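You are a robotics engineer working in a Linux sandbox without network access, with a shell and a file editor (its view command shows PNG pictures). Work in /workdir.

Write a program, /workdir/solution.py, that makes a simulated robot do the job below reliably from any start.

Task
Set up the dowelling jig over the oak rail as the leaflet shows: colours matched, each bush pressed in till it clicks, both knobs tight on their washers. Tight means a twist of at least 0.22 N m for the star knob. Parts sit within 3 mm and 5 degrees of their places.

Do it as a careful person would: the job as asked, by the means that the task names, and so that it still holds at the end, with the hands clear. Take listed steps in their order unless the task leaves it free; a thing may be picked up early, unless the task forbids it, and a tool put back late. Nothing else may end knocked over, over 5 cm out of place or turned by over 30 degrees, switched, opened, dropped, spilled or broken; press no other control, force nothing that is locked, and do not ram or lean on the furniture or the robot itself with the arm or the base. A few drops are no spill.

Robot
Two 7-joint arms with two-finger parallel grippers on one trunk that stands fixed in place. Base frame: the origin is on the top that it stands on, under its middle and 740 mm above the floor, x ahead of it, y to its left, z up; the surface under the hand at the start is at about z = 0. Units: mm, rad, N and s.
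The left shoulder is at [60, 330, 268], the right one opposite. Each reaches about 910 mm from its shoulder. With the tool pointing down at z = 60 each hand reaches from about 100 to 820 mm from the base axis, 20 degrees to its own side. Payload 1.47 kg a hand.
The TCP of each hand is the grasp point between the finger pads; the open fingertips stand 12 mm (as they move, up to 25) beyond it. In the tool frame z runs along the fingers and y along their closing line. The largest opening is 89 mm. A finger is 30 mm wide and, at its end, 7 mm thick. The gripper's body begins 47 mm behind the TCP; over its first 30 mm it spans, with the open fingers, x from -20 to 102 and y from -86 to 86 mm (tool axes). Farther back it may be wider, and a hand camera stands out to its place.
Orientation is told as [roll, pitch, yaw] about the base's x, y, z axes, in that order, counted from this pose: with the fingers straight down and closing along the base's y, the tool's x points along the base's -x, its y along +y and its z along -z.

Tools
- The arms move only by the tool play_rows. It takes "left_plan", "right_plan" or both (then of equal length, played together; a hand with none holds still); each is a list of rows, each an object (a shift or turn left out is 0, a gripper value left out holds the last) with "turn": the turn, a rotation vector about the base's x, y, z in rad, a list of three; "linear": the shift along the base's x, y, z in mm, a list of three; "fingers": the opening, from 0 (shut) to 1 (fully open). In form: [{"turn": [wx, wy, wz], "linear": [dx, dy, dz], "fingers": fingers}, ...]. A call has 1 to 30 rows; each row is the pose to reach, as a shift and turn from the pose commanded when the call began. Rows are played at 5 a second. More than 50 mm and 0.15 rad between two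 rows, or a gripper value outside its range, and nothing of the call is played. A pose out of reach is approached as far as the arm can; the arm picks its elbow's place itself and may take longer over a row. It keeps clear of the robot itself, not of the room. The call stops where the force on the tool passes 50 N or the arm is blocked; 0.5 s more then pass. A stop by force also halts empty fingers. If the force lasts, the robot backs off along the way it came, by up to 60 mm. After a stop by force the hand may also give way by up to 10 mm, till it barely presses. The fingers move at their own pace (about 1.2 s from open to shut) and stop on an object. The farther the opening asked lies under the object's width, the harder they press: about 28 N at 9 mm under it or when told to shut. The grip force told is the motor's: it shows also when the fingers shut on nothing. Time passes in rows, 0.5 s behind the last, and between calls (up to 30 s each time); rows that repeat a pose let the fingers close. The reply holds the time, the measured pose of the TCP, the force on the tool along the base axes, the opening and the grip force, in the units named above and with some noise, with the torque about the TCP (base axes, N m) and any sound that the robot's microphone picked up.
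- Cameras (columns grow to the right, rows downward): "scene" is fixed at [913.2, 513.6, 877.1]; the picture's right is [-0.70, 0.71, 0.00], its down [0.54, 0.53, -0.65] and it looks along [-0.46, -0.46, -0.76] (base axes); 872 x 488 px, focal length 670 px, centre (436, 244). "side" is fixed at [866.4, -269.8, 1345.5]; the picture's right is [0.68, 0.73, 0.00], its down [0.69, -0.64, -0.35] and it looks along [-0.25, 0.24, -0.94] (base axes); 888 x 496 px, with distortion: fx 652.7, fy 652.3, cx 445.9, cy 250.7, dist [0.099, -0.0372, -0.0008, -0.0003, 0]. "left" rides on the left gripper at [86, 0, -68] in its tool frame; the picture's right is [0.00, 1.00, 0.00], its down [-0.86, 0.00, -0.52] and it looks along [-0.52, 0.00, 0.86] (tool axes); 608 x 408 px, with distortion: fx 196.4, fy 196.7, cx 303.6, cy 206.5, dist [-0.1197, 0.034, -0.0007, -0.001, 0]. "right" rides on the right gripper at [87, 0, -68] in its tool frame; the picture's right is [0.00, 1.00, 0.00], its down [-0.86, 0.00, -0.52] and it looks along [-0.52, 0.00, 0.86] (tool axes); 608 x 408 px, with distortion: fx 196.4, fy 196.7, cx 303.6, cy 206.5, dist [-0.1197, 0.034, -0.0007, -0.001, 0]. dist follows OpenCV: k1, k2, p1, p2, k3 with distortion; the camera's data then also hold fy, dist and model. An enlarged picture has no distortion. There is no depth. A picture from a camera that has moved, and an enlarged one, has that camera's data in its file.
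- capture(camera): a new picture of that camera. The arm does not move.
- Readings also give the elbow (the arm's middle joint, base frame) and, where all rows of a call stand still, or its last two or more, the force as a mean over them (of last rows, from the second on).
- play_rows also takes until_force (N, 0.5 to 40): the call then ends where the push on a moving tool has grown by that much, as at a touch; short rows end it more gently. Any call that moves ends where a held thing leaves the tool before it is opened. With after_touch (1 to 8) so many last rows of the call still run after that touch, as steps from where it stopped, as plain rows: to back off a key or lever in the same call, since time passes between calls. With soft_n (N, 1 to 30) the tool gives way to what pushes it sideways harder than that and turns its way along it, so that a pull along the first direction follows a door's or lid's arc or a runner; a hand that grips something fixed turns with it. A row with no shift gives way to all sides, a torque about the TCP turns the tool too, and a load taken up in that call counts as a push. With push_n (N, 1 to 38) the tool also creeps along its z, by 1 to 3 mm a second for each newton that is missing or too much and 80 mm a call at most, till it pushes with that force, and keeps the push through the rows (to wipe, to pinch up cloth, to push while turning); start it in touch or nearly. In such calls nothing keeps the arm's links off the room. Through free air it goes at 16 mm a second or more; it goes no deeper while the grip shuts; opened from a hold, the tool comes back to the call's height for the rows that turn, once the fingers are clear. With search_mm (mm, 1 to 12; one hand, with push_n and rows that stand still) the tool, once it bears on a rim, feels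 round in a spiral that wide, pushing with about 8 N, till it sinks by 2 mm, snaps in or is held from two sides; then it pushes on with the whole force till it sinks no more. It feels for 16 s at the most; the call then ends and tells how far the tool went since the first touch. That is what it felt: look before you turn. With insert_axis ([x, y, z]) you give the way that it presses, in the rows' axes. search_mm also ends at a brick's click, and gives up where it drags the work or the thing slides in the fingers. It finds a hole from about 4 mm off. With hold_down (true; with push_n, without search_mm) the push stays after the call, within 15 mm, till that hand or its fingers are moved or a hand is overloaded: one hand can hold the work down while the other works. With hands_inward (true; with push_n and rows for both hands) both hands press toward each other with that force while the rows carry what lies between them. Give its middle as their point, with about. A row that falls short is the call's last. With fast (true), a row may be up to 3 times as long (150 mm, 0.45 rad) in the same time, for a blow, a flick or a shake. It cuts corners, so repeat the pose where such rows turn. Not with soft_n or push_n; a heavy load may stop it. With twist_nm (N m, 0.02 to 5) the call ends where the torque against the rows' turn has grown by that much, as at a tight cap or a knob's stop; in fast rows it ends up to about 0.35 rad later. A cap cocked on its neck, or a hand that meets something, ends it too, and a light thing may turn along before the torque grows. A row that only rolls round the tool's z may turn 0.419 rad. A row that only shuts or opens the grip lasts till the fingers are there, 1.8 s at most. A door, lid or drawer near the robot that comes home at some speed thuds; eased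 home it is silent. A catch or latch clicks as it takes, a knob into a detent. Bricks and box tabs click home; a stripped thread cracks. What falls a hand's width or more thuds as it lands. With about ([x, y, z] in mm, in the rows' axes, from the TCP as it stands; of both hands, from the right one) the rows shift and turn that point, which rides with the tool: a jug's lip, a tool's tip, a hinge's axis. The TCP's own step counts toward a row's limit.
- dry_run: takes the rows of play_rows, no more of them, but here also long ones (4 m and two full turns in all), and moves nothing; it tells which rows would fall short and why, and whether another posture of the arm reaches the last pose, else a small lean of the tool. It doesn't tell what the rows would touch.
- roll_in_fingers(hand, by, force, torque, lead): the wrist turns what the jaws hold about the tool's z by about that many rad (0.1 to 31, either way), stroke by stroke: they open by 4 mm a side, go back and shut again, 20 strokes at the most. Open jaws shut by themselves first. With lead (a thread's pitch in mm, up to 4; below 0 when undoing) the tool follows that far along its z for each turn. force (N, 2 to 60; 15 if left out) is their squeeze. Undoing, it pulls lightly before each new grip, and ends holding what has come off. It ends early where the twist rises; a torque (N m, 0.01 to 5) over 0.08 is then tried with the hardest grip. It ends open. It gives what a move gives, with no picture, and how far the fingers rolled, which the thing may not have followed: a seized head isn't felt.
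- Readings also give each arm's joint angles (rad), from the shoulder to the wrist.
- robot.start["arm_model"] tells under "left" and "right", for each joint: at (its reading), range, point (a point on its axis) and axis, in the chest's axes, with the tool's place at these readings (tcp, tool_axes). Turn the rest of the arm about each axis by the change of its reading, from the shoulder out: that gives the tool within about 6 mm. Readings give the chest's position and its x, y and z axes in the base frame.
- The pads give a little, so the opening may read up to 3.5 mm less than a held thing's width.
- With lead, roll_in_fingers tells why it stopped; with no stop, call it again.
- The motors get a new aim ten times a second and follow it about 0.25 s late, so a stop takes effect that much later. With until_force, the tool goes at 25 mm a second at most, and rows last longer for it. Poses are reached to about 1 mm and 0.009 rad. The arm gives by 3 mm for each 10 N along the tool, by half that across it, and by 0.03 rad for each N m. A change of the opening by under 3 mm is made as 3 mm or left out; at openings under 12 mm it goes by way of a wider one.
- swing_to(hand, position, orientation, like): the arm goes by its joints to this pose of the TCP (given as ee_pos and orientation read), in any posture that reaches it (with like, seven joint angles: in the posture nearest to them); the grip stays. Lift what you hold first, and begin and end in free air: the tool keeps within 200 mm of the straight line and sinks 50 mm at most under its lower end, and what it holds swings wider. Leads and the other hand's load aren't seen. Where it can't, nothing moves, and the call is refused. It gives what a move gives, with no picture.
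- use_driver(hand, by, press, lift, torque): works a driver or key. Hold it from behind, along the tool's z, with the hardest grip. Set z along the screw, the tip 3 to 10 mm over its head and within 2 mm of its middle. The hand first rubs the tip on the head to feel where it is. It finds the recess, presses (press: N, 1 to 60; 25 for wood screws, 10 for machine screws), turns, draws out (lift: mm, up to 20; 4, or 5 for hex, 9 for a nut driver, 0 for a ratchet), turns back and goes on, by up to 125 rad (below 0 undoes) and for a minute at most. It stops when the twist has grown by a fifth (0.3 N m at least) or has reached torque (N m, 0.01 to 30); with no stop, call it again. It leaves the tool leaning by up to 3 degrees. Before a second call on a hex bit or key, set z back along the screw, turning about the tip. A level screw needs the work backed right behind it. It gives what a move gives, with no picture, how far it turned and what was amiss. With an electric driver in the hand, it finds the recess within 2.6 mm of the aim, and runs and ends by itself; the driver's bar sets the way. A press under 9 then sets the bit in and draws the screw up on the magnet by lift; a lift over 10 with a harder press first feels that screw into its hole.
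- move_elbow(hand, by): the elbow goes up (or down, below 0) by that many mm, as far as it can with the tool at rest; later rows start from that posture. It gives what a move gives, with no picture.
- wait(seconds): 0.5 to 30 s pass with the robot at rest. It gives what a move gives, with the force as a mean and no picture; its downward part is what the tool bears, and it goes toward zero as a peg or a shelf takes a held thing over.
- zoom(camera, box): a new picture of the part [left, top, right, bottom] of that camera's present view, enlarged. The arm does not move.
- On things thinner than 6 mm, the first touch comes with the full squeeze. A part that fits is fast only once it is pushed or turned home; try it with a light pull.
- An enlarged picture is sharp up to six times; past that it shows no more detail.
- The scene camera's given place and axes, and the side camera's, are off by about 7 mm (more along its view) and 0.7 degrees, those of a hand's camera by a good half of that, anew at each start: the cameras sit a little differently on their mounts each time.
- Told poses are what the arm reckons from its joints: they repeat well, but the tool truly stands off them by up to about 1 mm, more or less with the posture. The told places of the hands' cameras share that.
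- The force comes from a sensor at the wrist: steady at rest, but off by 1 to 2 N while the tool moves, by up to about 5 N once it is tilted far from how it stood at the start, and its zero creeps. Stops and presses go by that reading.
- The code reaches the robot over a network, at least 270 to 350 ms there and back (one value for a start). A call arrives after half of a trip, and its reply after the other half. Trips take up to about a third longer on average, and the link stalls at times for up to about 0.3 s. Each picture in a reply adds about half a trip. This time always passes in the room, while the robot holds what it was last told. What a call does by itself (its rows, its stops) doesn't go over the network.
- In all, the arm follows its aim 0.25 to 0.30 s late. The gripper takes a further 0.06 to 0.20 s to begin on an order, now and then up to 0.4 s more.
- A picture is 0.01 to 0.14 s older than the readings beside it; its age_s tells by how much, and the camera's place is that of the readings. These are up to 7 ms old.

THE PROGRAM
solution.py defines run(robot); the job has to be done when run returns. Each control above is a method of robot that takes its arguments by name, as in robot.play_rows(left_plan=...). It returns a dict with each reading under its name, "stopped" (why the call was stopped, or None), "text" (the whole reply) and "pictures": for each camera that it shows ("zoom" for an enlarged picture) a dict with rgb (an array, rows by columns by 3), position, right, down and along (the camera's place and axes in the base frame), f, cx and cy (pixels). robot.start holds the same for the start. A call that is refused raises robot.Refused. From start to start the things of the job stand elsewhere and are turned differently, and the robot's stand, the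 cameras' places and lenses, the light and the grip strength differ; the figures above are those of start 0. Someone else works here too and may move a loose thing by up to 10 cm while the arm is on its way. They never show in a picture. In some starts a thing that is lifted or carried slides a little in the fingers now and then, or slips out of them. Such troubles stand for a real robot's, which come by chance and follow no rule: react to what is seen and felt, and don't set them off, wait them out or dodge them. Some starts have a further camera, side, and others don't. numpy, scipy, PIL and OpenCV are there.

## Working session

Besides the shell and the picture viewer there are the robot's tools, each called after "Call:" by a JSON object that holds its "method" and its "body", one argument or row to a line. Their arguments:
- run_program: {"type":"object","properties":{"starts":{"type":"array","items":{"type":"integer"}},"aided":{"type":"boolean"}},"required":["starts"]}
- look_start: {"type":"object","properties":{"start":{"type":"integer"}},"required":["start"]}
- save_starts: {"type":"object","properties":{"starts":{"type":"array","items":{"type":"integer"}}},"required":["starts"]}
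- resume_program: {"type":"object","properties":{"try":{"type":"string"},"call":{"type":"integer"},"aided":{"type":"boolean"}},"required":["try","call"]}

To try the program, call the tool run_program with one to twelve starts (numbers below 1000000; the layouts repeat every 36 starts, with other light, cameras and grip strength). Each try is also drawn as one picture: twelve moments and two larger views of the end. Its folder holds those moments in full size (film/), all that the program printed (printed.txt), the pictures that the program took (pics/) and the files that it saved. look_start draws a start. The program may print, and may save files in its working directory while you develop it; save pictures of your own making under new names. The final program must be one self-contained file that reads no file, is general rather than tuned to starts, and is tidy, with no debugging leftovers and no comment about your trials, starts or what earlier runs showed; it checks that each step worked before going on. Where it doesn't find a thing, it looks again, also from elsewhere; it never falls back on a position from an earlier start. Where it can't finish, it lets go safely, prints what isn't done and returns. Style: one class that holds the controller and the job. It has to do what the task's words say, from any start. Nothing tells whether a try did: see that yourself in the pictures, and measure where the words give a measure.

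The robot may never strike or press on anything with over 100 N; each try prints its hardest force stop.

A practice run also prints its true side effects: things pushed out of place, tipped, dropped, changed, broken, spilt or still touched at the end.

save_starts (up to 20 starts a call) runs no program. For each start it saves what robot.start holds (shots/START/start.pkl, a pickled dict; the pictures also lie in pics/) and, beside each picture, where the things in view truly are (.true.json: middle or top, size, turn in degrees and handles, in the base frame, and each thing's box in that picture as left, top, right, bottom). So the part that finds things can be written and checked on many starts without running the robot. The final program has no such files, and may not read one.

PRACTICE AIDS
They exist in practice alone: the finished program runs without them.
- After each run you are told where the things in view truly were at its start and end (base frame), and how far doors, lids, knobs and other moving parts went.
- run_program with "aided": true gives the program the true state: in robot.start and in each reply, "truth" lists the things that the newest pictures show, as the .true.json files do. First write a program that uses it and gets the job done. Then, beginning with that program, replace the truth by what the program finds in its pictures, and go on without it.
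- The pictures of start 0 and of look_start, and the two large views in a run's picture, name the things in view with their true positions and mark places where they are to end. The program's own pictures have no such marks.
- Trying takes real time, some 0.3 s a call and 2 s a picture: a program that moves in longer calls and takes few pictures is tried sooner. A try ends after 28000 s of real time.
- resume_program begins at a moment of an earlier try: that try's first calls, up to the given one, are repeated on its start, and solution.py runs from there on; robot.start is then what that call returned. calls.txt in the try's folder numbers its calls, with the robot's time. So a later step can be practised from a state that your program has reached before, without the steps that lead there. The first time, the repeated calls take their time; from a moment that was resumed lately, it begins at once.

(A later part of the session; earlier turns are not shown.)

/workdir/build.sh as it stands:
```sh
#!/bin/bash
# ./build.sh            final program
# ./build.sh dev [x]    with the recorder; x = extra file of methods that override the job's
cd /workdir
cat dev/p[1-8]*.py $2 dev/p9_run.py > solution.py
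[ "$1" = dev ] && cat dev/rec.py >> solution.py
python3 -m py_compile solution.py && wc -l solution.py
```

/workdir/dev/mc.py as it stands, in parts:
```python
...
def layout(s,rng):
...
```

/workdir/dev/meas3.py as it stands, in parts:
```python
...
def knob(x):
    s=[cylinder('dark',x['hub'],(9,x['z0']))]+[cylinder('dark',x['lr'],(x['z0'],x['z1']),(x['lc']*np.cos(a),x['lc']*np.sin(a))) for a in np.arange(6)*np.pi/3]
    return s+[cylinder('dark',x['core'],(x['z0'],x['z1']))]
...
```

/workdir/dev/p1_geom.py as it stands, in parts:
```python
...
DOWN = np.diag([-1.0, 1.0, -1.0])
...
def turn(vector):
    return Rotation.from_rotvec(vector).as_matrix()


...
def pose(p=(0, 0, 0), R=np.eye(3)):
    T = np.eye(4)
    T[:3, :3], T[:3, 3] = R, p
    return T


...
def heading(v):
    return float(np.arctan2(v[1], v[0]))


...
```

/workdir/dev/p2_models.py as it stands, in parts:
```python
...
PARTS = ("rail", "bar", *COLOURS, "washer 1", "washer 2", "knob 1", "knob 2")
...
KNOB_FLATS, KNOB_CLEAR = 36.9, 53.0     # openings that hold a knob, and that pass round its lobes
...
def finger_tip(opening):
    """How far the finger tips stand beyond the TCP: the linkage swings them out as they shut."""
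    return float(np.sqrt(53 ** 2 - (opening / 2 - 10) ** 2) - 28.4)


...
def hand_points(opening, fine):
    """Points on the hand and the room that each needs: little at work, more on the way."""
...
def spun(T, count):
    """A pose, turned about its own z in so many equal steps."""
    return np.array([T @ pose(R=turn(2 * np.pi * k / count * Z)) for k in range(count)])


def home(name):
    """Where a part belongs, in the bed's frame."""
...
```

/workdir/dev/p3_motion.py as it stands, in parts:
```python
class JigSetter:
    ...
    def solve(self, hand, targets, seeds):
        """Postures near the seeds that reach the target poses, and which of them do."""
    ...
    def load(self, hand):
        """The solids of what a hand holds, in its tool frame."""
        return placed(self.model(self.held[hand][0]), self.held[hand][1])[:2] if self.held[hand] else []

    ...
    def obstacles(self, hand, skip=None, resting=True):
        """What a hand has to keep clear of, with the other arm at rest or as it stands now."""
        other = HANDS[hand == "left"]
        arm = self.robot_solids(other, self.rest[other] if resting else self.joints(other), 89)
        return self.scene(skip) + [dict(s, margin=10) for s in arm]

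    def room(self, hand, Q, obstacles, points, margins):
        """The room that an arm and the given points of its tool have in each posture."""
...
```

```bash
cd /workdir && cat dev/p6_job.py dev/p9_run.py
```

```text
    # ------------------------------------------------------------ handling

    def lower(self, hand, target, force, **options):
        """Go down to a pose till something bears the hand up; returns how far above the pose that is."""
        self.slide(hand, target, 4, until_force=force, **options)
        return float(self.tool(hand)[2, 3] - target[2, 3])

    def lift(self, hand):
        self.slide(hand, shifted(self.tool(hand), HOVER * Z), 8)

    def reach_round(self, hand, name, target):
        """Bring the open fingers down round a part."""
        self.slide(hand, shifted(target, 0.5 * HOVER * Z), until_force=10)
        if self.lower(hand, target, 6) > 3.5:
            raise RuntimeError(f"the fingers meet something over the {name}")

    def check_load(self, hand):
        """Make sure that a hand still holds its part, and measure how."""
        name = self.held[hand][0]
        if self.opening(hand) < 3:
            raise RuntimeError(f"the {name} has left the fingers")
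        if not self.measure_held(hand):
            raise RuntimeError(f"the {name} isn't seen in the fingers")

    def pick(self, name, move):
        """Take a part and lift it; tells whether it still lay where the move was planned for."""
        hand, grip, before = move["hand"], move["grip"], self.things[name]
        self.set_fingers(hand, move["width"] + move["gap"])
        self.travel(hand, move["posture"], shifted(move["part"] @ grip, HOVER * Z))
        if not self.glance(hand, name, (4, 4, 1.2, 0.03, 0.03, 0.1)):
            return False
        target = self.things[name] @ inverse(before) @ move["part"] @ grip
        self.reach_round(hand, name, target)
        self.set_fingers(hand, 0)
        if not -5 < self.opening(hand) - move["width"] < 5:
            self.set_fingers(hand, move["width"] + move["gap"])
            raise RuntimeError(f"the fingers didn't close on the {name} as planned")
        del self.things[name]
        self.held[hand] = name, inverse(self.tool(hand)) @ target @ inverse(grip)
        self.lift(hand)
        self.check_load(hand)
        return True

    def push(self, name, move):
        """Push a part along the bench with the shut fingers."""
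        hand, tool = move["hand"], move["tool"]
        self.set_fingers(hand, 50)
        self.travel(hand, move["posture"], shifted(tool, HOVER * Z))
        if self.glance(hand, name, (4, 4, 1.2, 0.03, 0.03, 0.1)):
            self.set_fingers(hand, 0)
            self.reach_round(hand, name, tool)
            self.slide(hand, shifted(self.tool(hand), move["shift"]), 3, until_force=8)
            self.slide(hand, shifted(self.tool(hand), -4 * unit(move["shift"])))
            self.things[name] = move["goal"]
            self.lift(hand)
            self.set_fingers(hand, 50)

    def carry(self, hand, goals):
        """Bring the held part over the handiest of the goals and return that one, or None."""
        (name, in_hand), width = self.held[hand], self.opening(hand)
        tools = goals @ inverse(in_hand)
        Q, cost = self.arm_cost(hand, name, tools, self.hand_cost(name, tools, (width, width + 7), 3), width,
                                self.held[hand])
        if not np.isfinite(cost).any():
            return None
        self.travel(hand, Q[cost.argmin()], shifted(tools[cost.argmin()], HOVER * Z))
        return goals[cost.argmin()]

    def release(self, hand):
        name, T = self.held[hand][0], self.tool(hand) @ self.held[hand][1]
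        self.set_fingers(hand, self.opening(hand) + 8)
        self.things[name], self.held[hand] = T, None
        self.lift(hand)

    def put_down(self, hand, goal):
        """Set the held part down on the bench under it, till it just rests."""
        target = goal @ inverse(self.held[hand][1])
        self.slide(hand, shifted(target, 20 * Z), until_force=8)
        self.lower(hand, shifted(target, -8 * Z), 3)
        self.release(hand)

    def lay_aside(self, hand):
        """Put the held part down on some free spot: upright if the grip allows it, else as it is held."""
        name, in_hand = self.held[hand]
        solids = hand_model(self.opening(hand))[:8] + self.load(hand)
        for R in (np.eye(3), DOWN @ in_hand[:3, :3]):
            goals = self.resting_places(name, [R])
            if len(goals) and not np.array_equal(R, np.eye(3)):
                goals[:, 2, 3] += 2 - lowest(solids, goals[0] @ inverse(in_hand))
            goal = self.carry(hand, goals)
            if goal is not None:
                return self.put_down(hand, goal)
        raise RuntimeError(f"there is no room to put the {name} down")

    def step_aside(self, hand, way):
        """Move a long part to one side, so that it doesn't hide what lies under it."""
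        targets = np.array([shifted(self.tool(hand), side * way) for side in (-80, 80, -55, 55, 0)])
        Q, reached = self.solve(hand, targets, np.tile(self.joints(hand), (len(targets), 1)))
        room = self.room(hand, Q, self.obstacles(hand), *self.swept_points(self.opening(hand), self.held[hand]))
        self.slide(hand, targets[np.argmax(reached & (room > -8))], 20)

    def insert(self, hand, goal):
        """Put the held part into its place from above, feeling for it if need be, and let it go."""
        name, over = self.held[hand][0], self.tool(hand)
        entry, put_in = ENTRY[kind(name)], PUT_IN[kind(name)]
        spin = inverse(self.things["bed"])[:3, :3] @ goal[:3, :3]
        if not is_round(name):
            self.step_aside(hand, goal[:3, 1])
        if not self.glance(hand, "bed", (3, 3, 0.6, 0.002, 0.002, 0.02)):
            raise RuntimeError("the bed isn't where it was")
        if not is_round(name):
            self.slide(hand, over, 20)
        seat = self.things["bed"] @ pose(home(name)[:3, 3], spin)
        self.check_load(hand)
        for _ in range(3):
            self.slide(hand, shifted(seat, (entry + 15) * Z) @ inverse(self.held[hand][1]), 6, until_force=10)
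            self.check_load(hand)
            target = seat @ inverse(self.held[hand][1])
            self.slide(hand, shifted(target, (entry + 3) * Z), 6, until_force=10)
            if self.lower(hand, shifted(target, -2 * Z), 6, soft_n=1.5) - 2 > put_in:
                self.play(hand, [{}, {}], push_n=8, search_mm=4, insert_axis=[0, 0, -1])
            if self.tool(hand)[2, 3] - target[2, 3] < put_in + 1:
                return self.release(hand)
            self.slide(hand, shifted(self.tool(hand), 15 * Z), 6)
        raise RuntimeError(f"the {name} doesn't go into its place")

    def press(self, name):
        """Push a bush with the shut finger tips, harder and harder; tells whether it has clicked."""
        tools = spun(pose(self.things[name][:3, 3] + (6 + finger_tip(0)) * Z, DOWN), 24)
        free = self.hand_cost(name, tools, (0,), 2)
        options = [(*self.arm_cost(hand, name, tools, free + (hand != self.active), 0), hand) for hand in HANDS]
        Q, cost, hand = min(options, key=lambda option: option[1].min())
        if not np.isfinite(cost.min()):
            raise RuntimeError(f"no hand gets over the {name} bush")
        target, before = tools[cost.argmin()], self.things[name]
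        self.set_fingers(hand, 50)
        self.travel(hand, Q[cost.argmin()], shifted(target, HOVER * Z))
        if not self.glance(hand, name, (3, 3, 1, 0.03, 0.03, 0.1)):
            raise RuntimeError(f"the {name} bush isn't where it was")
        target = shifted(target, self.things[name][:3, 3] - before[:3, 3])
        self.set_fingers(hand, 0)
        self.slide(hand, shifted(target, 8 * Z), until_force=10)
        if abs(self.lower(hand, shifted(target, -6 * Z), 3) - 6) > 4:
            raise RuntimeError(f"the {name} bush isn't felt where it is seen")
        clicks = self.clicks
        for force in (18, 28, 38, 43, 47):
            if self.clicks == clicks:
                ease = ARM_GIVE / 2 * self.force(hand) * (1, 1, 0)
                if force <= 38:
                    self.play(hand, [{"linear": ease.tolist()}] * 4, push_n=force)
                else:
                    deeper = ARM_GIVE * (force - self.force(hand)[2])
                    self.play(hand, [{"linear": (ease - deeper * Z).tolist()}] * 4)
        self.slide(hand, shifted(target, HOVER * Z), 8)
        self.set_fingers(hand, 50)
        return self.clicks > 0

    def roll(self, hand, by, step, sink=0.0, **options):
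        """Turn the upright tool clockwise about its axis, by at most `step` a row."""
        count = int(np.ceil(abs(by) / step))
        self.play(hand, [{"turn": [0, 0, -by * s], "linear": [0, 0, -sink * s]}
                         for s in np.arange(1, count + 1) / count], **options)

    def wind(self, hand, stroke):
        """Grip a knob, turn it by one stroke and let go; tells whether it then holds against the twist."""
        zero, tight = self.twist(hand), False
        self.set_fingers(hand, 0)
        gripped = -5 < self.opening(hand) - KNOB_FLATS < 7
        if gripped:
            self.roll(hand, stroke, 0.11, THREAD_PITCH * stroke / (2 * np.pi), twist_nm=TIGHTENING)
            for _ in range(8 if self.state["stopped"] else 0):
                self.play(hand, [{"turn": [0, 0, -0.012]}] * 2)
                tight = self.twist(hand) - zero > TIGHTENING
                if tight:
                    break
        strained = np.linalg.norm(self.force(hand)) > 18
        self.set_fingers(hand, KNOB_CLEAR)
        if not gripped or (strained and not tight):
            raise RuntimeError("the fingers aren't on the knob's middle")
        return tight

    def screw(self, name, by):
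        """Screw a knob down stroke by stroke, by so much at the most; tells whether it has come tight."""
        hand, posture, start, stroke = self.strokes(name)
        before, tight = self.things[name], False
        self.set_fingers(hand, KNOB_CLEAR)
        self.travel(hand, posture, shifted(start, HOVER * Z))
        if not self.glance(hand, name, (3, 3, 1, 0.02, 0.02, 0.1)):
            raise RuntimeError(f"the {name} isn't where it was")
        self.reach_round(hand, name, shifted(start, self.things[name][:3, 3] - before[:3, 3]))
        while by > 0.2 and not tight:
            turned = stroke / 2 + wrapped(heading(start[:3, 0]) - heading(self.tool(hand)[:3, 0]) - stroke / 2)
            if turned > 0.1:
                self.roll(hand, -turned, 0.14)
            tight = self.wind(hand, min(stroke, by))
            by -= stroke
        self.things[name][2, 3] = home(name)[2, 3]
        self.lift(hand)
        return tight

    def tighten(self, name):
        """Draw a knob tight. Alone it would lever the bar up, so the first one stops just short of its washer."""
        if any(kind(other) == "knob" for other in self.done):
            if not self.screw(name, 60):
                raise RuntimeError(f"the {name} turns and doesn't come tight")
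        else:
            gap = self.things[name][2, 3] - home(name)[2, 3]
            self.screw(name, 2 * np.pi * ((THREAD_RUN if gap > 4.5 else gap) - 0.6) / THREAD_PITCH)

    # ----------------------------------------------------------------- job

    def holder(self, name):
        return next((hand for hand in HANDS if self.held[hand] and self.held[hand][0] == name), None)

    def bring(self, name):
        """Move a part one step on toward its place: into it, or to where it can be gripped better."""
        goals, final = self.homes(name), True
        if not self.holder(name):
            move = self.plan(name)
            if "shift" in move:
                self.push(name, move)
            if "shift" in move or not self.pick(name, move):
                return self.examine(name)
            if not move["final"]:
                goals, final = move["goal"][None], False
        hand = self.holder(name)
        goal = self.carry(hand, goals)
        if goal is None:
            self.lay_aside(hand)
        elif final:
            self.insert(hand, goal)
        else:
            self.check_load(hand)
            self.put_down(hand, goal)
        self.examine(name)
        if final and not self.in_place(name, self.things[name]):
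            self.examine("bed")

    def claim(self, name):
        """Of two parts that are alike, give a name to the one that is in the named place, or to any that is known."""
        for twin in [other for other in self.things if other != name and kind(other) == kind(name)]:
            if name in self.missing() or self.in_place(name, self.things[twin]):
                swap = {name: twin, twin: name}
                self.things = {swap.get(other, other): T for other, T in self.things.items()}
        if name in self.missing():
            raise RuntimeError(f"the {name} isn't found")

    def install(self, name):
        """Get a part into its place and make it fast; one that is there already is tried once more."""
        if name in self.done:
            self.done.remove(name)
            self.things[name] = self.things["bed"] @ home(name)
            self.examine(name)
        for moves in itertools.count():
            self.claim(name)
            if name in self.things and self.in_place(name, self.things[name]):
                break
            if moves == 8:
                raise RuntimeError(f"the {name} doesn't come to its place")
            self.bring(name)
        if name in COLOURS and not (self.press(name) or self.press(name)):
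            self.faults.append(f"the {name} bush wasn't heard to click")
        if kind(name) == "knob":
            self.tighten(name)
        if name in COLOURS or kind(name) == "knob":
            self.examine(name)
            off = apply(inverse(self.things["bed"] @ home(name)), self.things[name][:3, 3])
            if off[2] > 3 or not self.in_place(name, self.things[name]):
                raise RuntimeError(f"the {name} doesn't sit right")
        del self.things[name]
        self.done.append(name)

    def back_off(self):
        """Get the hands clear of the bench, and note where a part may lie that has left them."""
        for hand in HANDS:
            if self.held[hand]:
                self.set_fingers(hand, 0)
            if self.held[hand] and self.opening(hand) < 3:
                (name, in_hand), self.held[hand] = self.held[hand], None
                T = self.tool(hand) @ in_hand
                fall = min(T[2, 3], *(trace(s, T[:3, 3], -Z[None], 6)[0] for s in self.scene()))
                self.things[name] = shifted(T, -max(fall - 6, 0) * Z)
            if self.tool(hand)[2, 3] < 200:
                self.lift(hand)

    def persist(self, name):
        """Install a part; after a setback get clear, find everything anew and go on. Tells whether it worked."""
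        self.clicks = 0
        for attempt in range(7):
            try:
                if attempt or not self.things:
                    self.back_off()
                    self.survey()
                    for hand in HANDS:
                        if self.held[hand] and not self.measure_held(hand):
                            self.lay_aside(hand)
                self.install(name)
                return True
            except RuntimeError as setback:
                print(f"Setback: {setback}.")
        return False

    def withdraw(self):
        """Put down what is still held and take the hands clear."""
        self.back_off()
        for hand in sorted(HANDS, key=lambda hand: hand != self.active):
            try:
                if self.held[hand]:
                    self.lay_aside(hand)
                self.park(hand)
            except RuntimeError as setback:
                print(f"Setback: {setback}.")

    def run(self):
        """Follow the leaflet; once both knobs are on, each is drawn tight again in turn."""
        steps = [*PARTS, "knob 1", "knob 2"]
        while steps and self.persist(steps[0]):
            steps.pop(0)
        self.withdraw()
        self.faults += [f"the {name} isn't fixed in its place" for name in PARTS if name in steps]
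        print("Not done: " + "; ".join(self.faults) + "." if self.faults else "The jig is set up.")


def run(robot):
    JigSetter(robot).run()
```

```bash
cd /workdir && cat dev/p4_seeing.py; cat /tmp/t7.py /tmp/t8.py
```

```text
    # -------------------------------------------------------------- seeing

    @staticmethod
    def optics(picture):
        axes = Rotation.from_matrix(np.c_[picture["right"], picture["down"], picture["along"]]).as_matrix()
        return dict(told=pose(picture["position"], axes), dist=picture.get("dist"),
                    f=np.array([picture["f"], picture.get("fy", picture["f"])]),
                    centre=np.array([picture["cx"], picture["cy"]]) - 0.5)

    def read_lens(self, hand):
        """A hand camera's optics, its place on the tool, and the gains that give the bench its colour."""
        pictures = self.state.get("pictures", {})
        picture = pictures.get(hand) or self.call("capture", camera=hand)["pictures"][hand]
        rgb = picture["rgb"].reshape(-1, 3).astype(np.float32)
        green = (rgb[:, 1] > 1.12 * rgb[:, 0]) & (rgb[:, 1] > 1.05 * rgb[:, 2]) & (rgb[:, 1] > 40)
        lens = self.optics(picture)
        return dict(lens, on_tool=inverse(self.tool(hand)) @ lens["told"], size=picture["rgb"].shape[1::-1],
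                    gain=np.float32([0.77, 1, 0.885]) / np.median(rgb[green] if green.any() else rgb, 0))

    def look(self, hand, low, high):
        """An enlarged picture of a box of the camera's view, with all that is needed to measure in it."""
        size = np.array(self.lens[hand]["size"])
        half = np.clip(((np.array(high) - low) / size).max(), 0.17, 1) * size / 2
        middle = np.clip((np.array(high) + low) / 2, half, size - half)
        box = np.r_[middle - half, middle + half].round().astype(int).tolist()
        picture = self.call("zoom", camera=hand, box=box)["pictures"]["zoom"]
        view, other = self.optics(picture), HANDS[hand == "left"]
        own = [s for s in placed(hand_model(self.opening(hand)), self.tool(hand)) if not s.get("lens")]
        return dict(view, T=view["told"] @ self.mount[hand], hand=hand, tool=self.tool(hand),
                    rgb=cv2.GaussianBlur(picture["rgb"] * self.lens[hand]["gain"], (0, 0), 0.7),
                    doubt=0.3 if hand in self.calibrated else 2.0,
                    own=own + placed(self.load(hand), self.tool(hand)), fingers=own,
                    robot=self.columns() + self.robot_solids(other, self.joints(other), self.opening(other)))

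    def close_up(self, hand, corners, pad):
        """A picture of what lies between the corners and up to `pad` mm round them."""
        lens = self.lens[hand]
        eye = self.tool(hand) @ lens["on_tool"] @ self.mount[hand]
        uv = project(dict(lens, T=eye), corners)
        pad *= lens["f"] / max((corners.mean(0) - eye[:3, 3]) @ eye[:3, 2], 20)
        return self.look(hand, np.clip(uv.min(0) - pad, 0, lens["size"]), np.clip(uv.max(0) + pad, 0, lens["size"]))

    def overview(self, attempt):
        """Pictures of the whole bench from high above, from other places at each attempt."""
        views = []
        for hand in HANDS:
            self.rise(hand, TALLEST + 70)
        for hand, side in zip(HANDS, (1, -1)):
            for x, y in ((280, 220), (560, 360), (680, 90)):
                spot = np.array([x + 50 * (attempt % 2), side * (y + 70 * ((attempt + 1) % 3 - 1)), 400])
                targets = np.array([pose(spot - back * X, turn(yaw * Z) @ turn(0.15 * Y) @ DOWN)
                                    for back in (0, 50) for yaw in (0, 0.3, -0.3)])
                Q, cost = self.postures(hand, targets, self.obstacles(hand), FULL_OPENING, self.held[hand])
                best = np.argmin(cost + np.arange(len(cost)))
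                if np.isfinite(cost[best]):
                    self.travel(hand, Q[best], targets[best])
                    size = np.array(self.lens[hand]["size"])
                    views += [self.look(hand, size * (u, v), size * (u + 0.5, v + 0.5))
                              for u in (0.03, 0.47) for v in (0, 0.35)]
        return views

    def vantages(self, point, far, count, hands=HANDS):
        """Take a hand's camera to places from which it sees a point from different sides; yields the hand."""
        tours = []
        for hand in hands:
            eye = self.lens[hand]["on_tool"] @ self.mount[hand]
            choices = list(itertools.product(np.arange(12) * np.pi / 6, (-0.4, -0.1, 0.2, 0.8), (1, 1.45)))
            turns = [turn(yaw * Z) @ turn(tilt * Y) @ DOWN for yaw, tilt, _ in choices]
            ranges = far * np.array(choices)[:, 2]
            targets = np.array([pose(point - R @ apply(eye, d * unit(Z - 0.12 * Y)), R) for R, d in zip(turns, ranges)])
            obstacles = self.obstacles(hand)
            cost = self.postures(hand, targets, obstacles, self.opening(hand), self.held[hand])[1]
            cost += 2.5 * ranges / far + 4 * bool(self.held[hand])
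            sights = unit((targets @ eye)[:, :3, 3] - point)
            cost += 3 * ramp(np.arccos(sights[:, 2]), 0.55, 1.1) + 9 * (targets[:, 2, 3] < 105)
            for s in obstacles + self.columns():
                if s["corners"][:, 2].max() > 90:
                    cost[trace(s, point, sights, 12) < ranges] += 6
            chosen, total = [], 0.0 if hand == self.active else 1.5
            for _ in range(count):
                best = cost.argmin()
                chosen, total = chosen + [targets[best]], total + cost[best]
                cost += 5 * ramp(np.arccos(np.clip(sights @ sights[best], -1, 1)), 0.75, 0.1)
            tours.append((total, hand, chosen))
        total, hand, chosen = min(tours, key=lambda tour: tour[0])
        if not np.isfinite(total):
            raise RuntimeError("no camera can get a close look")
        for target in chosen:
            Q, cost = self.postures(hand, target[None], self.obstacles(hand), self.opening(hand), self.held[hand])
            if np.isfinite(cost[0]):
                self.travel(hand, Q[0], target)
                yield hand

    def calibrate(self, hand):
        """Find how the camera really sits on the hand, from its views of the fingers and of the bed."""
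        bed, shots = self.things["bed"], []
        self.set_fingers(hand, 40)
        for _ in self.vantages(apply(bed, PLATE_TOP * Z), 290, 3, [hand]):
            fingers = placed(hand_model(self.opening(hand))[:8], self.tool(hand))
            shots.append((self.close_up(hand, corners_of([s for s in fingers if s["paint"]]), 8), fingers))
            shots.append((self.close_up(hand, corners_of(MODELS["bed"], bed), 20), None))
        prior, gone = np.diag(1 / np.square([12, 12, 0.4, 0.001, 0.001, 0.05] + [3.5] * 3 + [0.006] * 3)), np.zeros(12)
        for reach in (7, 6, 5, 4, 3, 2.2, 1.5, 1, 0.7, 0.5, 0.4, 0.4):
            normal, pull = prior.copy(), -prior @ gone
            for view, fingers in shots:
                view.update(T=view["told"] @ self.mount[hand], doubt=0.2 if fingers else 0.6)
                R, eye, solids = view["T"][:3, :3], view["T"][:3, 3], fingers or placed(MODELS["bed"], bed)
                others = [] if fingers else in_line(view, solids, view["own"] + view["robot"] + self.scene("bed"))
                J, misfit = equations(view, solids, others, reach * (0.7 if fingers else 1), eye)
                of_bed = np.c_[J[:, :3], J[:, 3:] + np.cross(eye - bed[:3, 3], J[:, :3])] * (fingers is None)
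                J = np.c_[of_bed, -J[:, :3] @ R, -J[:, 3:] @ R]
                normal, pull = normal + J.T @ J, pull + J.T @ misfit
            step = np.linalg.solve(normal, pull)
            bed, gone = pose(bed[:3, 3] + step[:3], turn(step[3:6]) @ bed[:3, :3]), gone + step
            self.mount[hand] = self.mount[hand] @ pose(step[6:9], turn(step[9:]))
        self.calibrated.add(hand)
        self.things["bed"] = level(bed)

    # ------------------------------------------------------------- finding

    def paint_maps(self, views):
        """A function that gives the bench's map of a paint, less what the known things account for."""
        leaflet = placed(MODELS["leaflet"][:1], self.things["leaflet"]) if "leaflet" in self.things else []
        for view in views:
            view["T"] = view["told"] @ self.mount[view["hand"]]
            view["sight"] = sight_map(view, view["own"] + view["robot"] + TRUNK + leaflet)

        def maps(paint, height):
            image = paint_map(views, paint, height)
            for name, T in self.things.items():
                for s in placed(self.model(name), T):
                    if name == "leaflet" or s["paint"] in (paint, *RIVALS.get(paint, ())):
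                        blank(image, s, 4 + 0.4 * abs(s["corners"][:, 2].max() - height) * (name != "leaflet"))
            return image

        return maps

    def map_bench(self, views):
        """Where the bench top is bare, and how far it extends."""
        self.bare = (self.paint_maps(views)("green", 0) > 0.5).astype(np.uint8)
        _, labels, stats, _ = cv2.connectedComponentsWithStats(
            cv2.morphologyEx(self.bare, cv2.MORPH_OPEN, np.ones((5, 5))))
        top = np.isin(labels, 1 + np.flatnonzero(stats[1:, cv2.CC_STAT_AREA] > 1500)).astype(np.uint8)
        if not top.any():
            raise RuntimeError("the bench top isn't seen")
        self.bench = cv2.fillConvexPoly(top, cv2.convexHull(cv2.findNonZero(top)), 1)
        for s in TRUNK + self.columns():
            blank(self.bench, s, 16)

    def missing(self):
        """The parts whose whereabouts aren't known."""
        known = [*self.things, *self.done, *(load[0] for load in self.held.values() if load)]
        return [name for name in PARTS if name not in known]

    def find_large(self, name, views, guesses=()):
        """Find one of the large things in the overview; tells whether it is there."""
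        model, loose = self.model(name), name in ("rail", "bar")
        self.things.pop(name, None)
        heights = {"rail": [16], "bar": [6, 22]}.get(name, [0])
        seen = sightings(model, heights, self.paint_maps(views), self.bench, 3)
        starts = [T for score, T in seen if score > max(0.3, 0.8 * seen[0][0])]
        if name == "board":
            starts = [T @ pose(R=turn(k * np.pi / 2 * Z)) for T in starts[:1] for k in range(4)]
        spread = (12, 12, 6, 0.2, 0.2, 0.1) if loose else (12, 12, 0.5, 0.001, 0.001, 0.1)
        fits = [fit(model, T, views, self.scene(), spread, WIDE[:-2]) for T in [*starts, *guesses]]
        T, score = max(fits, key=lambda f: f[1], default=(None, 0))
        if score > 0.25:
            self.things[name] = T
        return name in self.things

    def find_round(self, spots):
        """Look at (kinds, point) spots from close by, and tell which part is there and how it lies."""
        found = []
        while spots:
            near = [np.linalg.norm(p - spots[0][1]) < 150 for _, p in spots]
            group, spots = [s for s, n in zip(spots, near) if n], [s for s, n in zip(spots, near) if not n]
            shots = [[self.close_up(hand, p[None], 38) for _, p in group]
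                     for hand in self.vantages(np.mean([p for _, p in group], 0), 260, 2)]
            for (kinds, p), pair in zip(group, zip(*shots)):
                fits = [(*fit_round(MODELS[k], p, pair, self.scene()), k) for k in kinds]
                found.append(max(fits, key=lambda f: f[1]))
        for T, score, k in sorted(found, key=lambda f: -f[1]):
            free = [name for name in self.missing() if kind(name) == k]
            taken = [self.things[name][:3, 3] for name in self.things if is_round(name)]
            if free and score > 0.45 and all(np.linalg.norm(p - T[:3, 3]) > 9 for p in taken):
                self.things[free[0]] = T

    def spot_round(self, views, extra):
        """Where the overview shows something like the round parts that are still missing."""
        missing, spots = [kind(name) for name in self.missing()], []
        for kinds in (["red"], ["blue"], ["yellow", "washer"], ["knob"]):
            wanted = sum(k in kinds for k in missing)
            if wanted:
                seen = sightings(MODELS[kinds[-1]], (4, 16, 28), self.paint_maps(views), self.bench, wanted + extra)
                spots += [(kinds, T[:3, 3]) for _, T in seen]
        return spots

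    def survey(self):
        """Find everything anew."""
        self.surveys += 1
        views = self.overview(self.surveys - 1)
        before, self.things = self.things, {}
        self.map_bench(views)
        if not all(self.find_large(name, views) for name in ("leaflet", "bed")):
            self.things = before
            raise RuntimeError("the bed or the leaflet isn't found")
        for hand in sorted(set(HANDS) - self.calibrated, key=lambda hand: hand != self.active):
            self.calibrate(hand)
        for view in views:
            view["doubt"] = 0.8
        guesses = {name: [T] for name, T in before.items()}
        for name in self.missing()[:bool(before)]:
            guesses.setdefault(name, []).append(self.things["bed"] @ home(name))
        guesses["leaflet"] = [self.things["leaflet"]]
        for name in ("leaflet", "board", "rail", "bar", "tray"):
            if name not in PARTS or name in self.missing():
                self.find_large(name, views, guesses.get(name, ()))
        self.things.setdefault("leaflet", guesses["leaflet"][0])
        self.find_round(self.spot_round(views, 0))
        self.find_round(self.spot_round(views, 2) + [([kind(name)], T[:3, 3]) for name in self.missing()
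                                                     if is_round(name) for T in guesses.get(name, ())])

    def examine(self, name):
        """Measure a part anew from two sides, near where it should be."""
        guess, model, scene = self.things[name], self.model(name), self.scene(name)
        far, pad, corners = (220, 42, guess[None, :3, 3]) if is_round(name) else (270, 25, corners_of(model, guess))
        views = [self.close_up(hand, corners, pad) for hand in self.vantages(guess[:3, 3], far, 2)]
        starts = spun(guess, 18)[:3] if kind(name) == "knob" else [guess]
        spread = (6, 6, 0.6, 0.002, 0.002, 0.1) if name == "bed" else (6, 6, 5, 0.15, 0.15, 0.2)
        fits = [fit(model, start, views, scene, spread, reaches) for start in starts for reaches in (NARROW, WIDE)]
        if is_round(name) and max(score for _, score in fits) < 0.75:
            fits.append(fit_round(model, guess[:3, 3], views, scene))
        T, score = max(fits, key=lambda f: f[1])
        if score < 0.45:
            raise RuntimeError(f"the {name} isn't where it was")
        self.things[name] = level(T) if name == "bed" else T

    def glance(self, hand, name, spread):
        """Measure a thing anew in one picture from where the hand is; tells whether it is still about there.

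        A thing that such a picture has missed, and that closer looks then found unmoved, counts as there.
        """
        before, model = self.things[name], self.model(name)
        view = self.close_up(hand, corners_of(model, before), 14)
        T, score = fit(model, before, [view], self.scene(name), spread, NARROW)
        unmoved = np.linalg.norm(self.unseen.pop(name, np.inf) - before[:3, 3]) < 2.5
        if score < 0.5 or np.linalg.norm(T[:3, 3] - before[:3, 3]) > 5:
            if not unmoved:
                self.unseen[name] = before[:3, 3]
            return unmoved
        self.things[name] = level(T) if name == "bed" else T
        return True

    def measure_held(self, hand):
        """Find how the part really sits between the fingers; tells whether it is seen there."""
        (name, expected), tool, scene = self.held[hand], self.tool(hand), self.scene()
        model, axes = self.model(name), tool[:3, :3]
        view = self.close_up(hand, corners_of(model, tool @ expected), 12)
        views = [dict(view, own=view["fingers"])]
        spread = (4, 0.25, 4, 0.012, 0.15, 0.03 if is_round(name) else 0.008)
        fits = [fit(model, tool @ expected, views, scene, spread, NARROW[skip:], axes) for skip in (3, 0)]
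        if max(score for _, score in fits) < 0.7:
            starts = [tool @ pose(shift) @ pose(expected[:3, 3], turn(lean * Y) @ expected[:3, :3])
                      for shift in (-7 * X, 7 * X, 6 * Z) for lean in ((-0.4, 0, 0.4) if is_round(name) else (0,))]
            fits += [fit(model, start, views, scene, spread, WIDE, axes) for start in starts]
        T, score = max(fits, key=lambda f: f[1] + 0.02 * (f is fits[0]))
        if score > 0.35:
            self.held[hand] = name, inverse(tool) @ T
        return score > 0.35
exec(open('/workdir/dev/off.py').read())
def topview(j,out='m.png',extra=()):
    im=np.full((1440,1080,3),255,np.uint8)
    P=lambda p:np.c_[p[:,0]+40,720-p[:,1]].astype(np.int32)
    im[cv2.resize(j.bench.T[::-1],(1080,1440),interpolation=0)>0]=(200,235,200)
    for s,c in [(s,(0,0,0)) for s in j.scene()+j.columns()]+[(s,(0,0,255)) for s in extra]: cv2.polylines(im,[cv2.convexHull(P(s['corners']))],True,c,1,cv2.LINE_AA)
    ys,xs=np.nonzero(im.min(2)<250); im=im[ys.min():ys.max(),xs.min():xs.max()]
    cv2.imwrite(out,cv2.resize(np.rot90(im),None,fx=.7,fy=.7,interpolation=cv2.INTER_AREA))
if __name__=='__main__':
  j=state_at('runs/016_start17','plan',1)
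  name='bar'; start=j.things[name]; print(start[:3,3],np.degrees(heading(start[:3,0])),np.degrees(angle(start[:3,2],Z)))
  topview(j)
  for cost,lean,width,holds in grips(name):
    res=[]
    for hc,g in holds:
        if headroom((start@g)[None],width)[0]<0: continue
        a=j.hand_cost(name,(start@g)[None],(width,width+7))
        if np.isfinite(a[0]): res.append([inverse(g)[:3,3].round().tolist()]+[round(float(j.arm_cost(h,name,(start@g)[None],a,width+7,(name,inverse(g)))[1][0]),1) for h in HANDS])
    print('lean %.0f'%np.degrees(lean),len(res),res[:2])
__name__='x'
exec(open('/workdir/dev/mc.py').read())
for s in (15,9,18):
    j=layout(s,np.random.default_rng(0))
    for n in PARTS[:-1]: j.things.pop(n,None); j.done.append(n)
    name='knob 2'; j.things[name]=knob=j.things['bed']@home(name); print(s,knob[:3,3])
    grip = pose(knob[:3, 3] + (finger_tip(KNOB_FLATS) - 7) * Z, turn(heading(knob[:3, 0]) * Z) @ DOWN)
    tools = spun(grip, 12)
    free = j.hand_cost(name, tools, (KNOB_FLATS, KNOB_CLEAR), 2); print('yaw',np.degrees([heading(t[:3,0]) for t in tools]).round(),'\nfree',free)
    for hand in HANDS:
        Q,c=j.arm_cost(hand,name,tools,np.zeros(12),KNOB_CLEAR); print(hand,c)
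        hov=np.array([shifted(t,70*Z) for t in tools]); P,good=j.solve(hand,hov,j.seeds(hand,hov)); print('  ik',good*1,P[0],'room',j.room(hand,P,j.obstacles(hand,name),*j.swept_points(53)).round())
```

```bash
cd /workdir && ./build.sh dev && python3 /tmp/t8.py; cat dev/off.py; python3 - <<'E'
import pickle,numpy as np
np.set_printoptions(precision=3,suppress=True,linewidth=200)
st=pickle.load(open('/workdir/shots/9/start.pkl','rb'))
for h in('left','right'):
    m=st['arm_model'][h]; print(h,np.array(m['range']).T,'\n',np.array(m['point']),'\n',np.array(m['axis']),m['at'])
E
```

```text
1879 solution.py
15 [156.58 148.47  76.2 ]
yaw [-168.  162.  132.  102.   72.   42.   12.  -18.  -48.  -78. -108. -138.] 
free [0. 0. 0. 0. 0. 0. 0. 0. 0. 0. 0. 0.]
left [inf inf inf inf inf inf inf inf inf inf inf inf]
  ik [1 1 1 1 1 1 1 1 1 1 1 1] [ 1.08 -0.99 -0.    2.96  0.    1.17 -1.85] room [20. 20. 20. 20. 20. 20. 20. 20. 20. 20. 20. 20.]
right [ inf  inf  inf  inf  inf 1.05  inf  inf 1.02 1.28  inf 1.14]
  ik [1 1 1 1 1 1 1 1 1 1 0 1] [ 1.37  0.13  0.    2.08 -0.    0.93 -1.98] room [ -8.  -7. -25. -39. -11.   0.  -7.  -4.   5.   4.  -9.  -1.]
9 [ 190.04 -229.27   76.2 ]
yaw [-147. -177.  153.  123.   93.   63.   33.    3.  -27.  -57.  -87. -117.] 
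free [0. 0. 0. 0. 0. 0. 0. 0. 0. 0. 0. 0.]
left [inf inf inf inf inf inf inf inf inf inf inf inf]
  ik [1 1 1 1 0 1 1 1 1 1 1 1] [ 1.34  0.4  -0.    1.7  -0.    1.04 -1.22] room [-69. -38. -41. -47. -42. -38. -36. -33. -40. -47. -44. -56.]
right [inf inf inf inf inf inf inf inf inf inf inf inf]
  ik [0 1 1 1 1 1 1 1 1 1 1 1] [ 0.66 -1.26 -0.    3.05  0.    1.35 -3.06] room [-13.   6.  20.  20.  20.  20.  20.  20.  20.  20.  20.   1.]
18 [113.02 213.06  76.2 ]
yaw [ 179.  149.  119.   89.   59.   29.   -1.  -31.  -61.  -91. -121. -151.] 
free [0. 0. 0. 0. 0. 0. 0. 0. 0. 0. 0. 0.]
left [inf inf inf inf inf inf inf inf inf inf inf inf]
  ik [0 0 0 0 0 0 0 0 0 0 0 0] [ 1.15 -1.53 -0.    3.06  0.    1.57 -2.01] room [ -3. -29. -48. -26.  -4. -13.  -3.   6.   5.   3.  -2. -13.]
right [inf inf inf inf inf inf inf inf inf inf inf inf]
  ik [1 1 1 1 1 1 1 1 1 0 1 1] [ 1.47  0.31 -0.    1.83 -0.    1.   -1.65] room [-74. -64. -66. -77. -72. -72. -75. -62. -61. -61. -74. -74.]
"""offline helpers: load the program's code and a run's pictures"""
import pickle,time,types,sys,glob,json,os
os.chdir('/workdir')
exec(compile(''.join(open(f).read() for f in sorted(glob.glob('dev/p[1-8]*.py'))),'all','exec'))
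np.set_printoptions(precision=2,suppress=True,linewidth=170)
def loadrun(d):
    log=pickle.load(open(d+'/log.pkl','rb'))
    files=sorted((f for f in glob.glob(d+'/pics/*.png') if not os.path.basename(f).startswith('000')),key=lambda f:int(os.path.basename(f).split('_')[0]))
    it=iter(files)
    for c,p in log[0][2]['pictures'].items(): p['file']=f'{d}/pics/000_{c}.png'
    for n,k,r in log[1:]:
        for c,p in r.get('pictures',{}).items(): p['file']=next(it,None)
    return log
def withrgb(r):
    r=dict(r); r['pictures']={c:dict(p,rgb=cv2.imread(p['file'])[:,:,::-1].copy()) for c,p in r.get('pictures',{}).items()}
    return r
class Replay:
    class Refused(Exception): pass
    def __init__(s,d): s.log=loadrun(d); s.start=withrgb(s.log[0][2]); s.i=0
    def __getattr__(s,name):
        def call(**k):
            s.i+=1; n,kk,r=s.log[s.i]
            assert n==name,(s.i,n,name)
            if 'refused' in r: raise s.Refused(r['refused'])
            return withrgb(r)
        return call
def viewat(j,i):
    """the view of logged call i"""
    rb=j.robot
    for n,k,r in rb.log[:i]: j.state.update({a:b for a,b in r.items() if a!='pictures'})
    rb.i=i-1; k=rb.log[i][1]; return j.look(k['camera'],np.array(k['box'][:2]),np.array(k['box'][2:]))
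def zooms(j): return [i for i,(n,k,r) in enumerate(j.robot.log) if n=='zoom']
NAMES={'grey jig bed':'bed','oak rail':'rail','guide bar':'bar','thick washer':'washer','red drill bush':'red','yellow drill bush':'yellow','blue drill bush':'blue','star knob':'knob','dowelling jig leaflet':'leaflet','bush board':'board','guide bar board':'tray'}
def truths(log,upto=None):
    out=[]
    for n,k,r in log[:upto]:
        for t in r.get('truth') or []:
            if t['name'] in NAMES and not any(a==NAMES[t['name']] and np.linalg.norm(np.array(t['centre'])-b['centre'])<8 for a,b in out): out.append((NAMES[t['name']],t))
    return out
def overlay(view,solids,others=(),scale=1):
    im=np.clip(view['rgb'][:,:,::-1]*125,0,255).astype(np.uint8); im=cv2.resize(im,None,fx=scale,fy=scale)
    if solids:
        P,n,o=edges(view,solids,others)
        for u in project(view,P): cv2.circle(im,(int((u[0]+.5)*scale*16-8),int((u[1]+.5)*scale*16-8)),14,(255,0,255),-1,cv2.LINE_AA,4)
    return im
def tile(ims,cols,out='m.png',w=None):
    if w: ims=[cv2.resize(i,(w,int(i.shape[0]*w/i.shape[1])),interpolation=cv2.INTER_AREA) for i in ims]
    ims=list(ims)+[np.zeros_like(ims[0])]*(-len(ims)%cols)
    cv2.imwrite(out,np.vstack([np.hstack(ims[i:i+cols]) for i in range(0,len(ims),cols)]))
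CENTRE={'bed':33,'board':11,'tray':8.5,'leaflet':133,'knob':-8.1,'red':-5.5,'yellow':-5.5,'blue':-5.5}
def err(name,T,tr):
    c=apply(T,CENTRE.get(kind(name),0)*Z)
    t=min((t for n,t in tr if n==kind(name)),key=lambda t:np.linalg.norm(np.array(t['centre'])-c),default=None)
    if t is None: return name+' ?'
    e=c-t['centre']; s='%s %.1f,%.1f,%.1f'%(name,*e)
    if not MODELS[kind(name)][0]['round']: s+=' y%.1f'%wrapped(np.degrees(heading(T[:3,0]))-t['yaw'],180 if name in('rail',) else 360)
    dt=np.degrees(angle(T[:3,2],Z))-(t.get('tilt') or 0)
    if kind(name) in('washer','rail'): dt=wrapped(dt,180)
    return s+(' t%.0f'%dt if abs(dt)>2.5 else '')
def state_at(d,method,n=-1,name=None):
    """a JigSetter with the beliefs it had on entering the n-th call of a method"""
    j=JigSetter(Replay(d)); sn=pickle.load(open(d+'/snaps.pkl','rb'))
    s=[x for x in sn if x['method']==method and (name is None or any(isinstance(a,str) and a==name for a in x['args']))][n]
    for k in ('things','held','mount','done','active','bare','bench'): setattr(j,k,s[k])
    j.calibrated=set(HANDS); j.snap=s
    for n_,k,r in j.robot.log[:s['i']]: j.state.update({a:b for a,b in r.items() if a!='pictures'})
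    j.next_zooms=[i for i in zooms(j) if i>=s['i']]
    return j
def rect(view,T,xs,ys,z,scale):
    """the plane z of frame T as the view shows it"""
    u,v=np.meshgrid(np.arange(*xs,1/scale),np.arange(*ys,1/scale)[::-1])
    return np.clip(sample(view['rgb'],project(view,apply(T,np.dstack([u,v,u*0+z]))))[:,:,::-1]*115,0,255).astype(np.uint8)
def dimfit(make,x,items,rs=(1.5,1,.7,.5,.4,.3,.3),prior=1.0):
    """fit named dimensions; items = [(views, T, others, spread)], each with its own pose"""
    keys=list(x); x0=np.array([x[k] for k in keys],float); v=x0.copy(); Ts=[it[1] for it in items]
    for reach in rs:
        n=len(keys)+6*len(items); N=np.zeros((n,n)); b=np.zeros(n)
        N[:len(keys),:len(keys)]=np.eye(len(keys))/prior**2; b[:len(keys)]=-(v-x0)/prior**2
        m0=make(dict(zip(keys,v)))
        for q,(views,T0,others,spread) in enumerate(items):
            T=Ts[q]; sl=slice(len(keys)+6*q,len(keys)+6*q+6); P=np.diag(1/np.square(spread))
            N[sl,sl]+=P; b[sl]-=P@np.r_[T[:3,3]-T0[:3,3],turn_vector(T[:3,:3]@T0[:3,:3].T)]
            for view in views:
                sol=placed(m0,T); hid=in_line(view,sol,others+view['own']+view['robot'])
                _,_,owner=edges(view,sol,hid); pts,across,shift,sup=match(view,sol,hid,reach)
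                w=np.sqrt(sup/(1+(shift/reach)**2)/8)/max(.15,.4*reach)
                J=np.zeros((len(pts),n)); J[:,sl]=np.c_[across,np.cross(pts-T[:3,3],across)]
                for c in range(len(keys)):
                    m1=placed(make(dict(zip(keys,v+0.05*np.eye(len(keys))[c]))),T)
                    for i in np.unique(owner):
                        r=owner==i; a,b_=sol[i],m1[i]
                        loc=apply(inverse(a['T']),pts[r])/np.maximum(a['half'],1e-6)*b_['half']
                        J[r,c]=((apply(b_['T'],loc)-pts[r])*across[r]).sum(1)/0.05
                J*=w[:,None]; N+=J.T@J; b+=J.T@(shift*w)
        s=np.linalg.solve(N,b); v+=s[:len(keys)]
        for q in range(len(items)):
            d=s[len(keys)+6*q:][:6]; Ts[q]=pose(Ts[q][:3,3]+d[:3],turn(d[3:])@Ts[q][:3,:3])
    sd=np.sqrt(np.diag(np.linalg.inv(N)))
    print(' '.join('%s=%.2f(%.2f)'%(k,a,e) for k,a,e in zip(keys,v,sd)))
    return dict(zip(keys,v)),Ts
left [[-3.054 -2.025 -3.054 -0.052 -3.054 -1.658 -3.054]
 [ 3.054  2.059  3.054  3.159  3.054  3.107  3.054]] 
 [[ 60.  330.    0. ]
 [ 60.  330.    0. ]
 [ 71.1 320.  292.7]
 [106.  280.8 290. ]
 [339.5  19.4 310.5]
 [339.5  19.4 310.5]
 [390.2 -37.4 213.6]] 
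 [[ 0.     0.    -1.   ]
 [ 0.672  0.741  0.   ]
 [-0.038  0.034 -0.999]
 [ 0.746  0.666 -0.005]
 [-0.656  0.737  0.163]
 [ 0.747  0.665  0.001]
 [-0.001  0.     1.   ]] [0.7367, 0.05096, 0.10542, 1.68407, -0.00593, 1.40586, -2.29755]
right [[-3.054 -2.025 -3.054 -0.052 -3.054 -1.658 -3.054]
 [ 3.054  2.059  3.054  3.159  3.054  3.107  3.054]] 
 [[  60.  -330.     0. ]
 [  60.  -330.     0. ]
 [  22.5 -219.   268.6]
 [  66.  -243.5  284.8]
 [ 357.  -440.1  290. ]
 [ 357.  -440.1  290. ]
 [ 417.4 -486.1  192.9]] 
 [[ 0.     0.     1.   ]
 [ 0.947  0.32   0.   ]
 [-0.128  0.379  0.917]
 [ 0.544  0.799 -0.254]
 [ 0.779 -0.594 -0.199]
 [ 0.606  0.795  0.   ]
 [-0.     0.001 -1.   ]] [-1.24477, -0.4112, 0.68906, 2.10277, 0.26285, 1.37131, 2.49041]
```

```bash
cd /workdir && cat > /tmp/t9.py <<'E'
__name__='x'
exec(open('/workdir/dev/mc.py').read())
rng=np.random.default_rng(0)
for s,hand in ((15,'left'),(9,'right'),(18,'left')):
    j=layout(s,np.random.default_rng(0))
    for n in PARTS[:-1]: j.things.pop(n,None); j.done.append(n)
    name='knob 2'; j.things[name]=knob=j.things['bed']@home(name); print(s,knob[:3,3])
    grip = pose(knob[:3, 3] + (finger_tip(KNOB_FLATS) - 7) * Z, turn(heading(knob[:3, 0]) * Z) @ DOWN)
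    tools = spun(grip, 12); arm=j.arms[hand]
    T=np.repeat(tools,150,0); S=rng.uniform(arm['low'],arm['high'],(len(T),7))
    Q,good=j.solve(hand,T,S)
    pts,mg=hand_points(53,False); body=pts[:,2]<-45
    idx=np.flatnonzero(good); room=j.room(hand,Q[idx],j.obstacles(hand,name),pts[body],mg[body]*0)
    print(len(idx),(room>-4).sum(), 'yaws',sorted(set((idx[room>-4]//150).tolist())))
    ok=idx[room>-4]; r=room[room>-4]
    slack=np.minimum(Q[ok]-arm['low'],arm['high']-Q[ok])[:,:6].min(1)
    for k in np.argsort(-slack-r/100)[:10]: print('  ',ok[k]//150,Q[ok[k]],'room %.0f slack %.2f'%(r[k],slack[k]))
E
python3 /tmp/t9.py
```

```text
15 [156.58 148.47  76.2 ]
654 474 yaws [0, 1, 2, 3, 4, 5, 6, 7, 8, 9, 10, 11]
   9 [-0.29 -0.44  1.1   2.68 -2.56 -0.76  2.11] room 20 slack 0.38
   2 [-0.69  0.44  2.04  2.68  2.56 -0.76  1.  ] room 20 slack 0.38
   1 [-0.69  0.44  2.04  2.68  2.56 -0.76  1.52] room 20 slack 0.38
   1 [-0.69  0.44  2.04  2.68  2.56 -0.76  1.52] room 20 slack 0.38
   2 [-0.69  0.44  2.04  2.68  2.56 -0.76  1.  ] room 20 slack 0.38
   9 [ 2.46 -0.44 -1.11  2.68  2.55 -0.76 -2.66] room 20 slack 0.38
   8 [-0.68  0.45  2.03  2.68  2.54 -0.77 -2.13] room 20 slack 0.38
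   6 [-0.31 -0.46  1.11  2.68 -2.54 -0.77 -2.63] room 20 slack 0.38
   1 [-0.71  0.42  2.05  2.67  2.58 -0.75  1.49] room 20 slack 0.37
   4 [-0.66  0.47  2.02  2.68  2.52 -0.78 -0.  ] room 20 slack 0.37
9 [ 190.04 -229.27   76.2 ]
252 110 yaws [1, 2, 3, 4, 5, 6, 7, 8, 9, 10, 11]
   8 [ 1.67 -0.45 -0.76  2.8   2.68 -0.73 -1.36] room 20 slack 0.26
   7 [ 1.69 -0.46 -0.77  2.8   2.67 -0.74 -1.86] room 20 slack 0.26
   6 [ 1.69 -0.46 -0.77  2.8   2.67 -0.74 -2.38] room 20 slack 0.26
   4 [ 1.72 -0.47 -0.79  2.81  2.64 -0.75  2.89] room 20 slack 0.25
   9 [ 1.73 -0.48 -0.8   2.81  2.64 -0.75 -0.77] room 19 slack 0.25
   2 [ 1.81 -0.53 -0.85  2.82  2.57 -0.78  1.94] room 20 slack 0.24
   2 [ 1.83 -0.54 -0.86  2.82  2.56 -0.78  1.96] room 20 slack 0.24
   8 [ 1.84 -0.54 -0.86  2.82  2.55 -0.79 -1.18] room 20 slack 0.24
   4 [ 1.61 -0.42 -0.72  2.79  2.72 -0.72  2.78] room 20 slack 0.24
   1 [ 1.76 -0.49 -0.82  2.81  2.61 -0.76  1.36] room 19 slack 0.25
18 [113.02 213.06  76.2 ]
174 14 yaws [7, 8, 9]
   7 [ 1.92 -0.53 -0.52  2.91  2.76 -0.74 -1.93] room 3 slack 0.15
   7 [ 2.17 -0.63 -0.66  2.93  2.61 -0.81 -1.69] room 3 slack 0.13
   8 [ 0.48 -0.5   0.45  2.9  -2.82 -0.72  2.72] room 1 slack 0.13
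   7 [ 2.36 -0.76 -0.77  2.96  2.48 -0.89 -1.48] room 3 slack 0.10
   8 [ 1.76 -0.49 -0.42  2.9   2.85 -0.72 -2.59] room 1 slack 0.11
   8 [ 2.46 -0.84 -0.82  2.98  2.41 -0.95 -1.9 ] room 1 slack 0.08
   8 [ 2.49 -0.87 -0.84  2.99  2.39 -0.98 -1.86] room 1 slack 0.07
   7 [ 2.83  0.99 -2.25  3.01 -2.31 -1.08  2.41] room 3 slack 0.05
   7 [ 1.61 -0.46 -0.32  2.89  2.92 -0.7  -2.19] room 3 slack 0.03
   9 [ 2.92  0.9  -2.29  2.99 -2.37 -1.    1.46] room -1 slack 0.04
```

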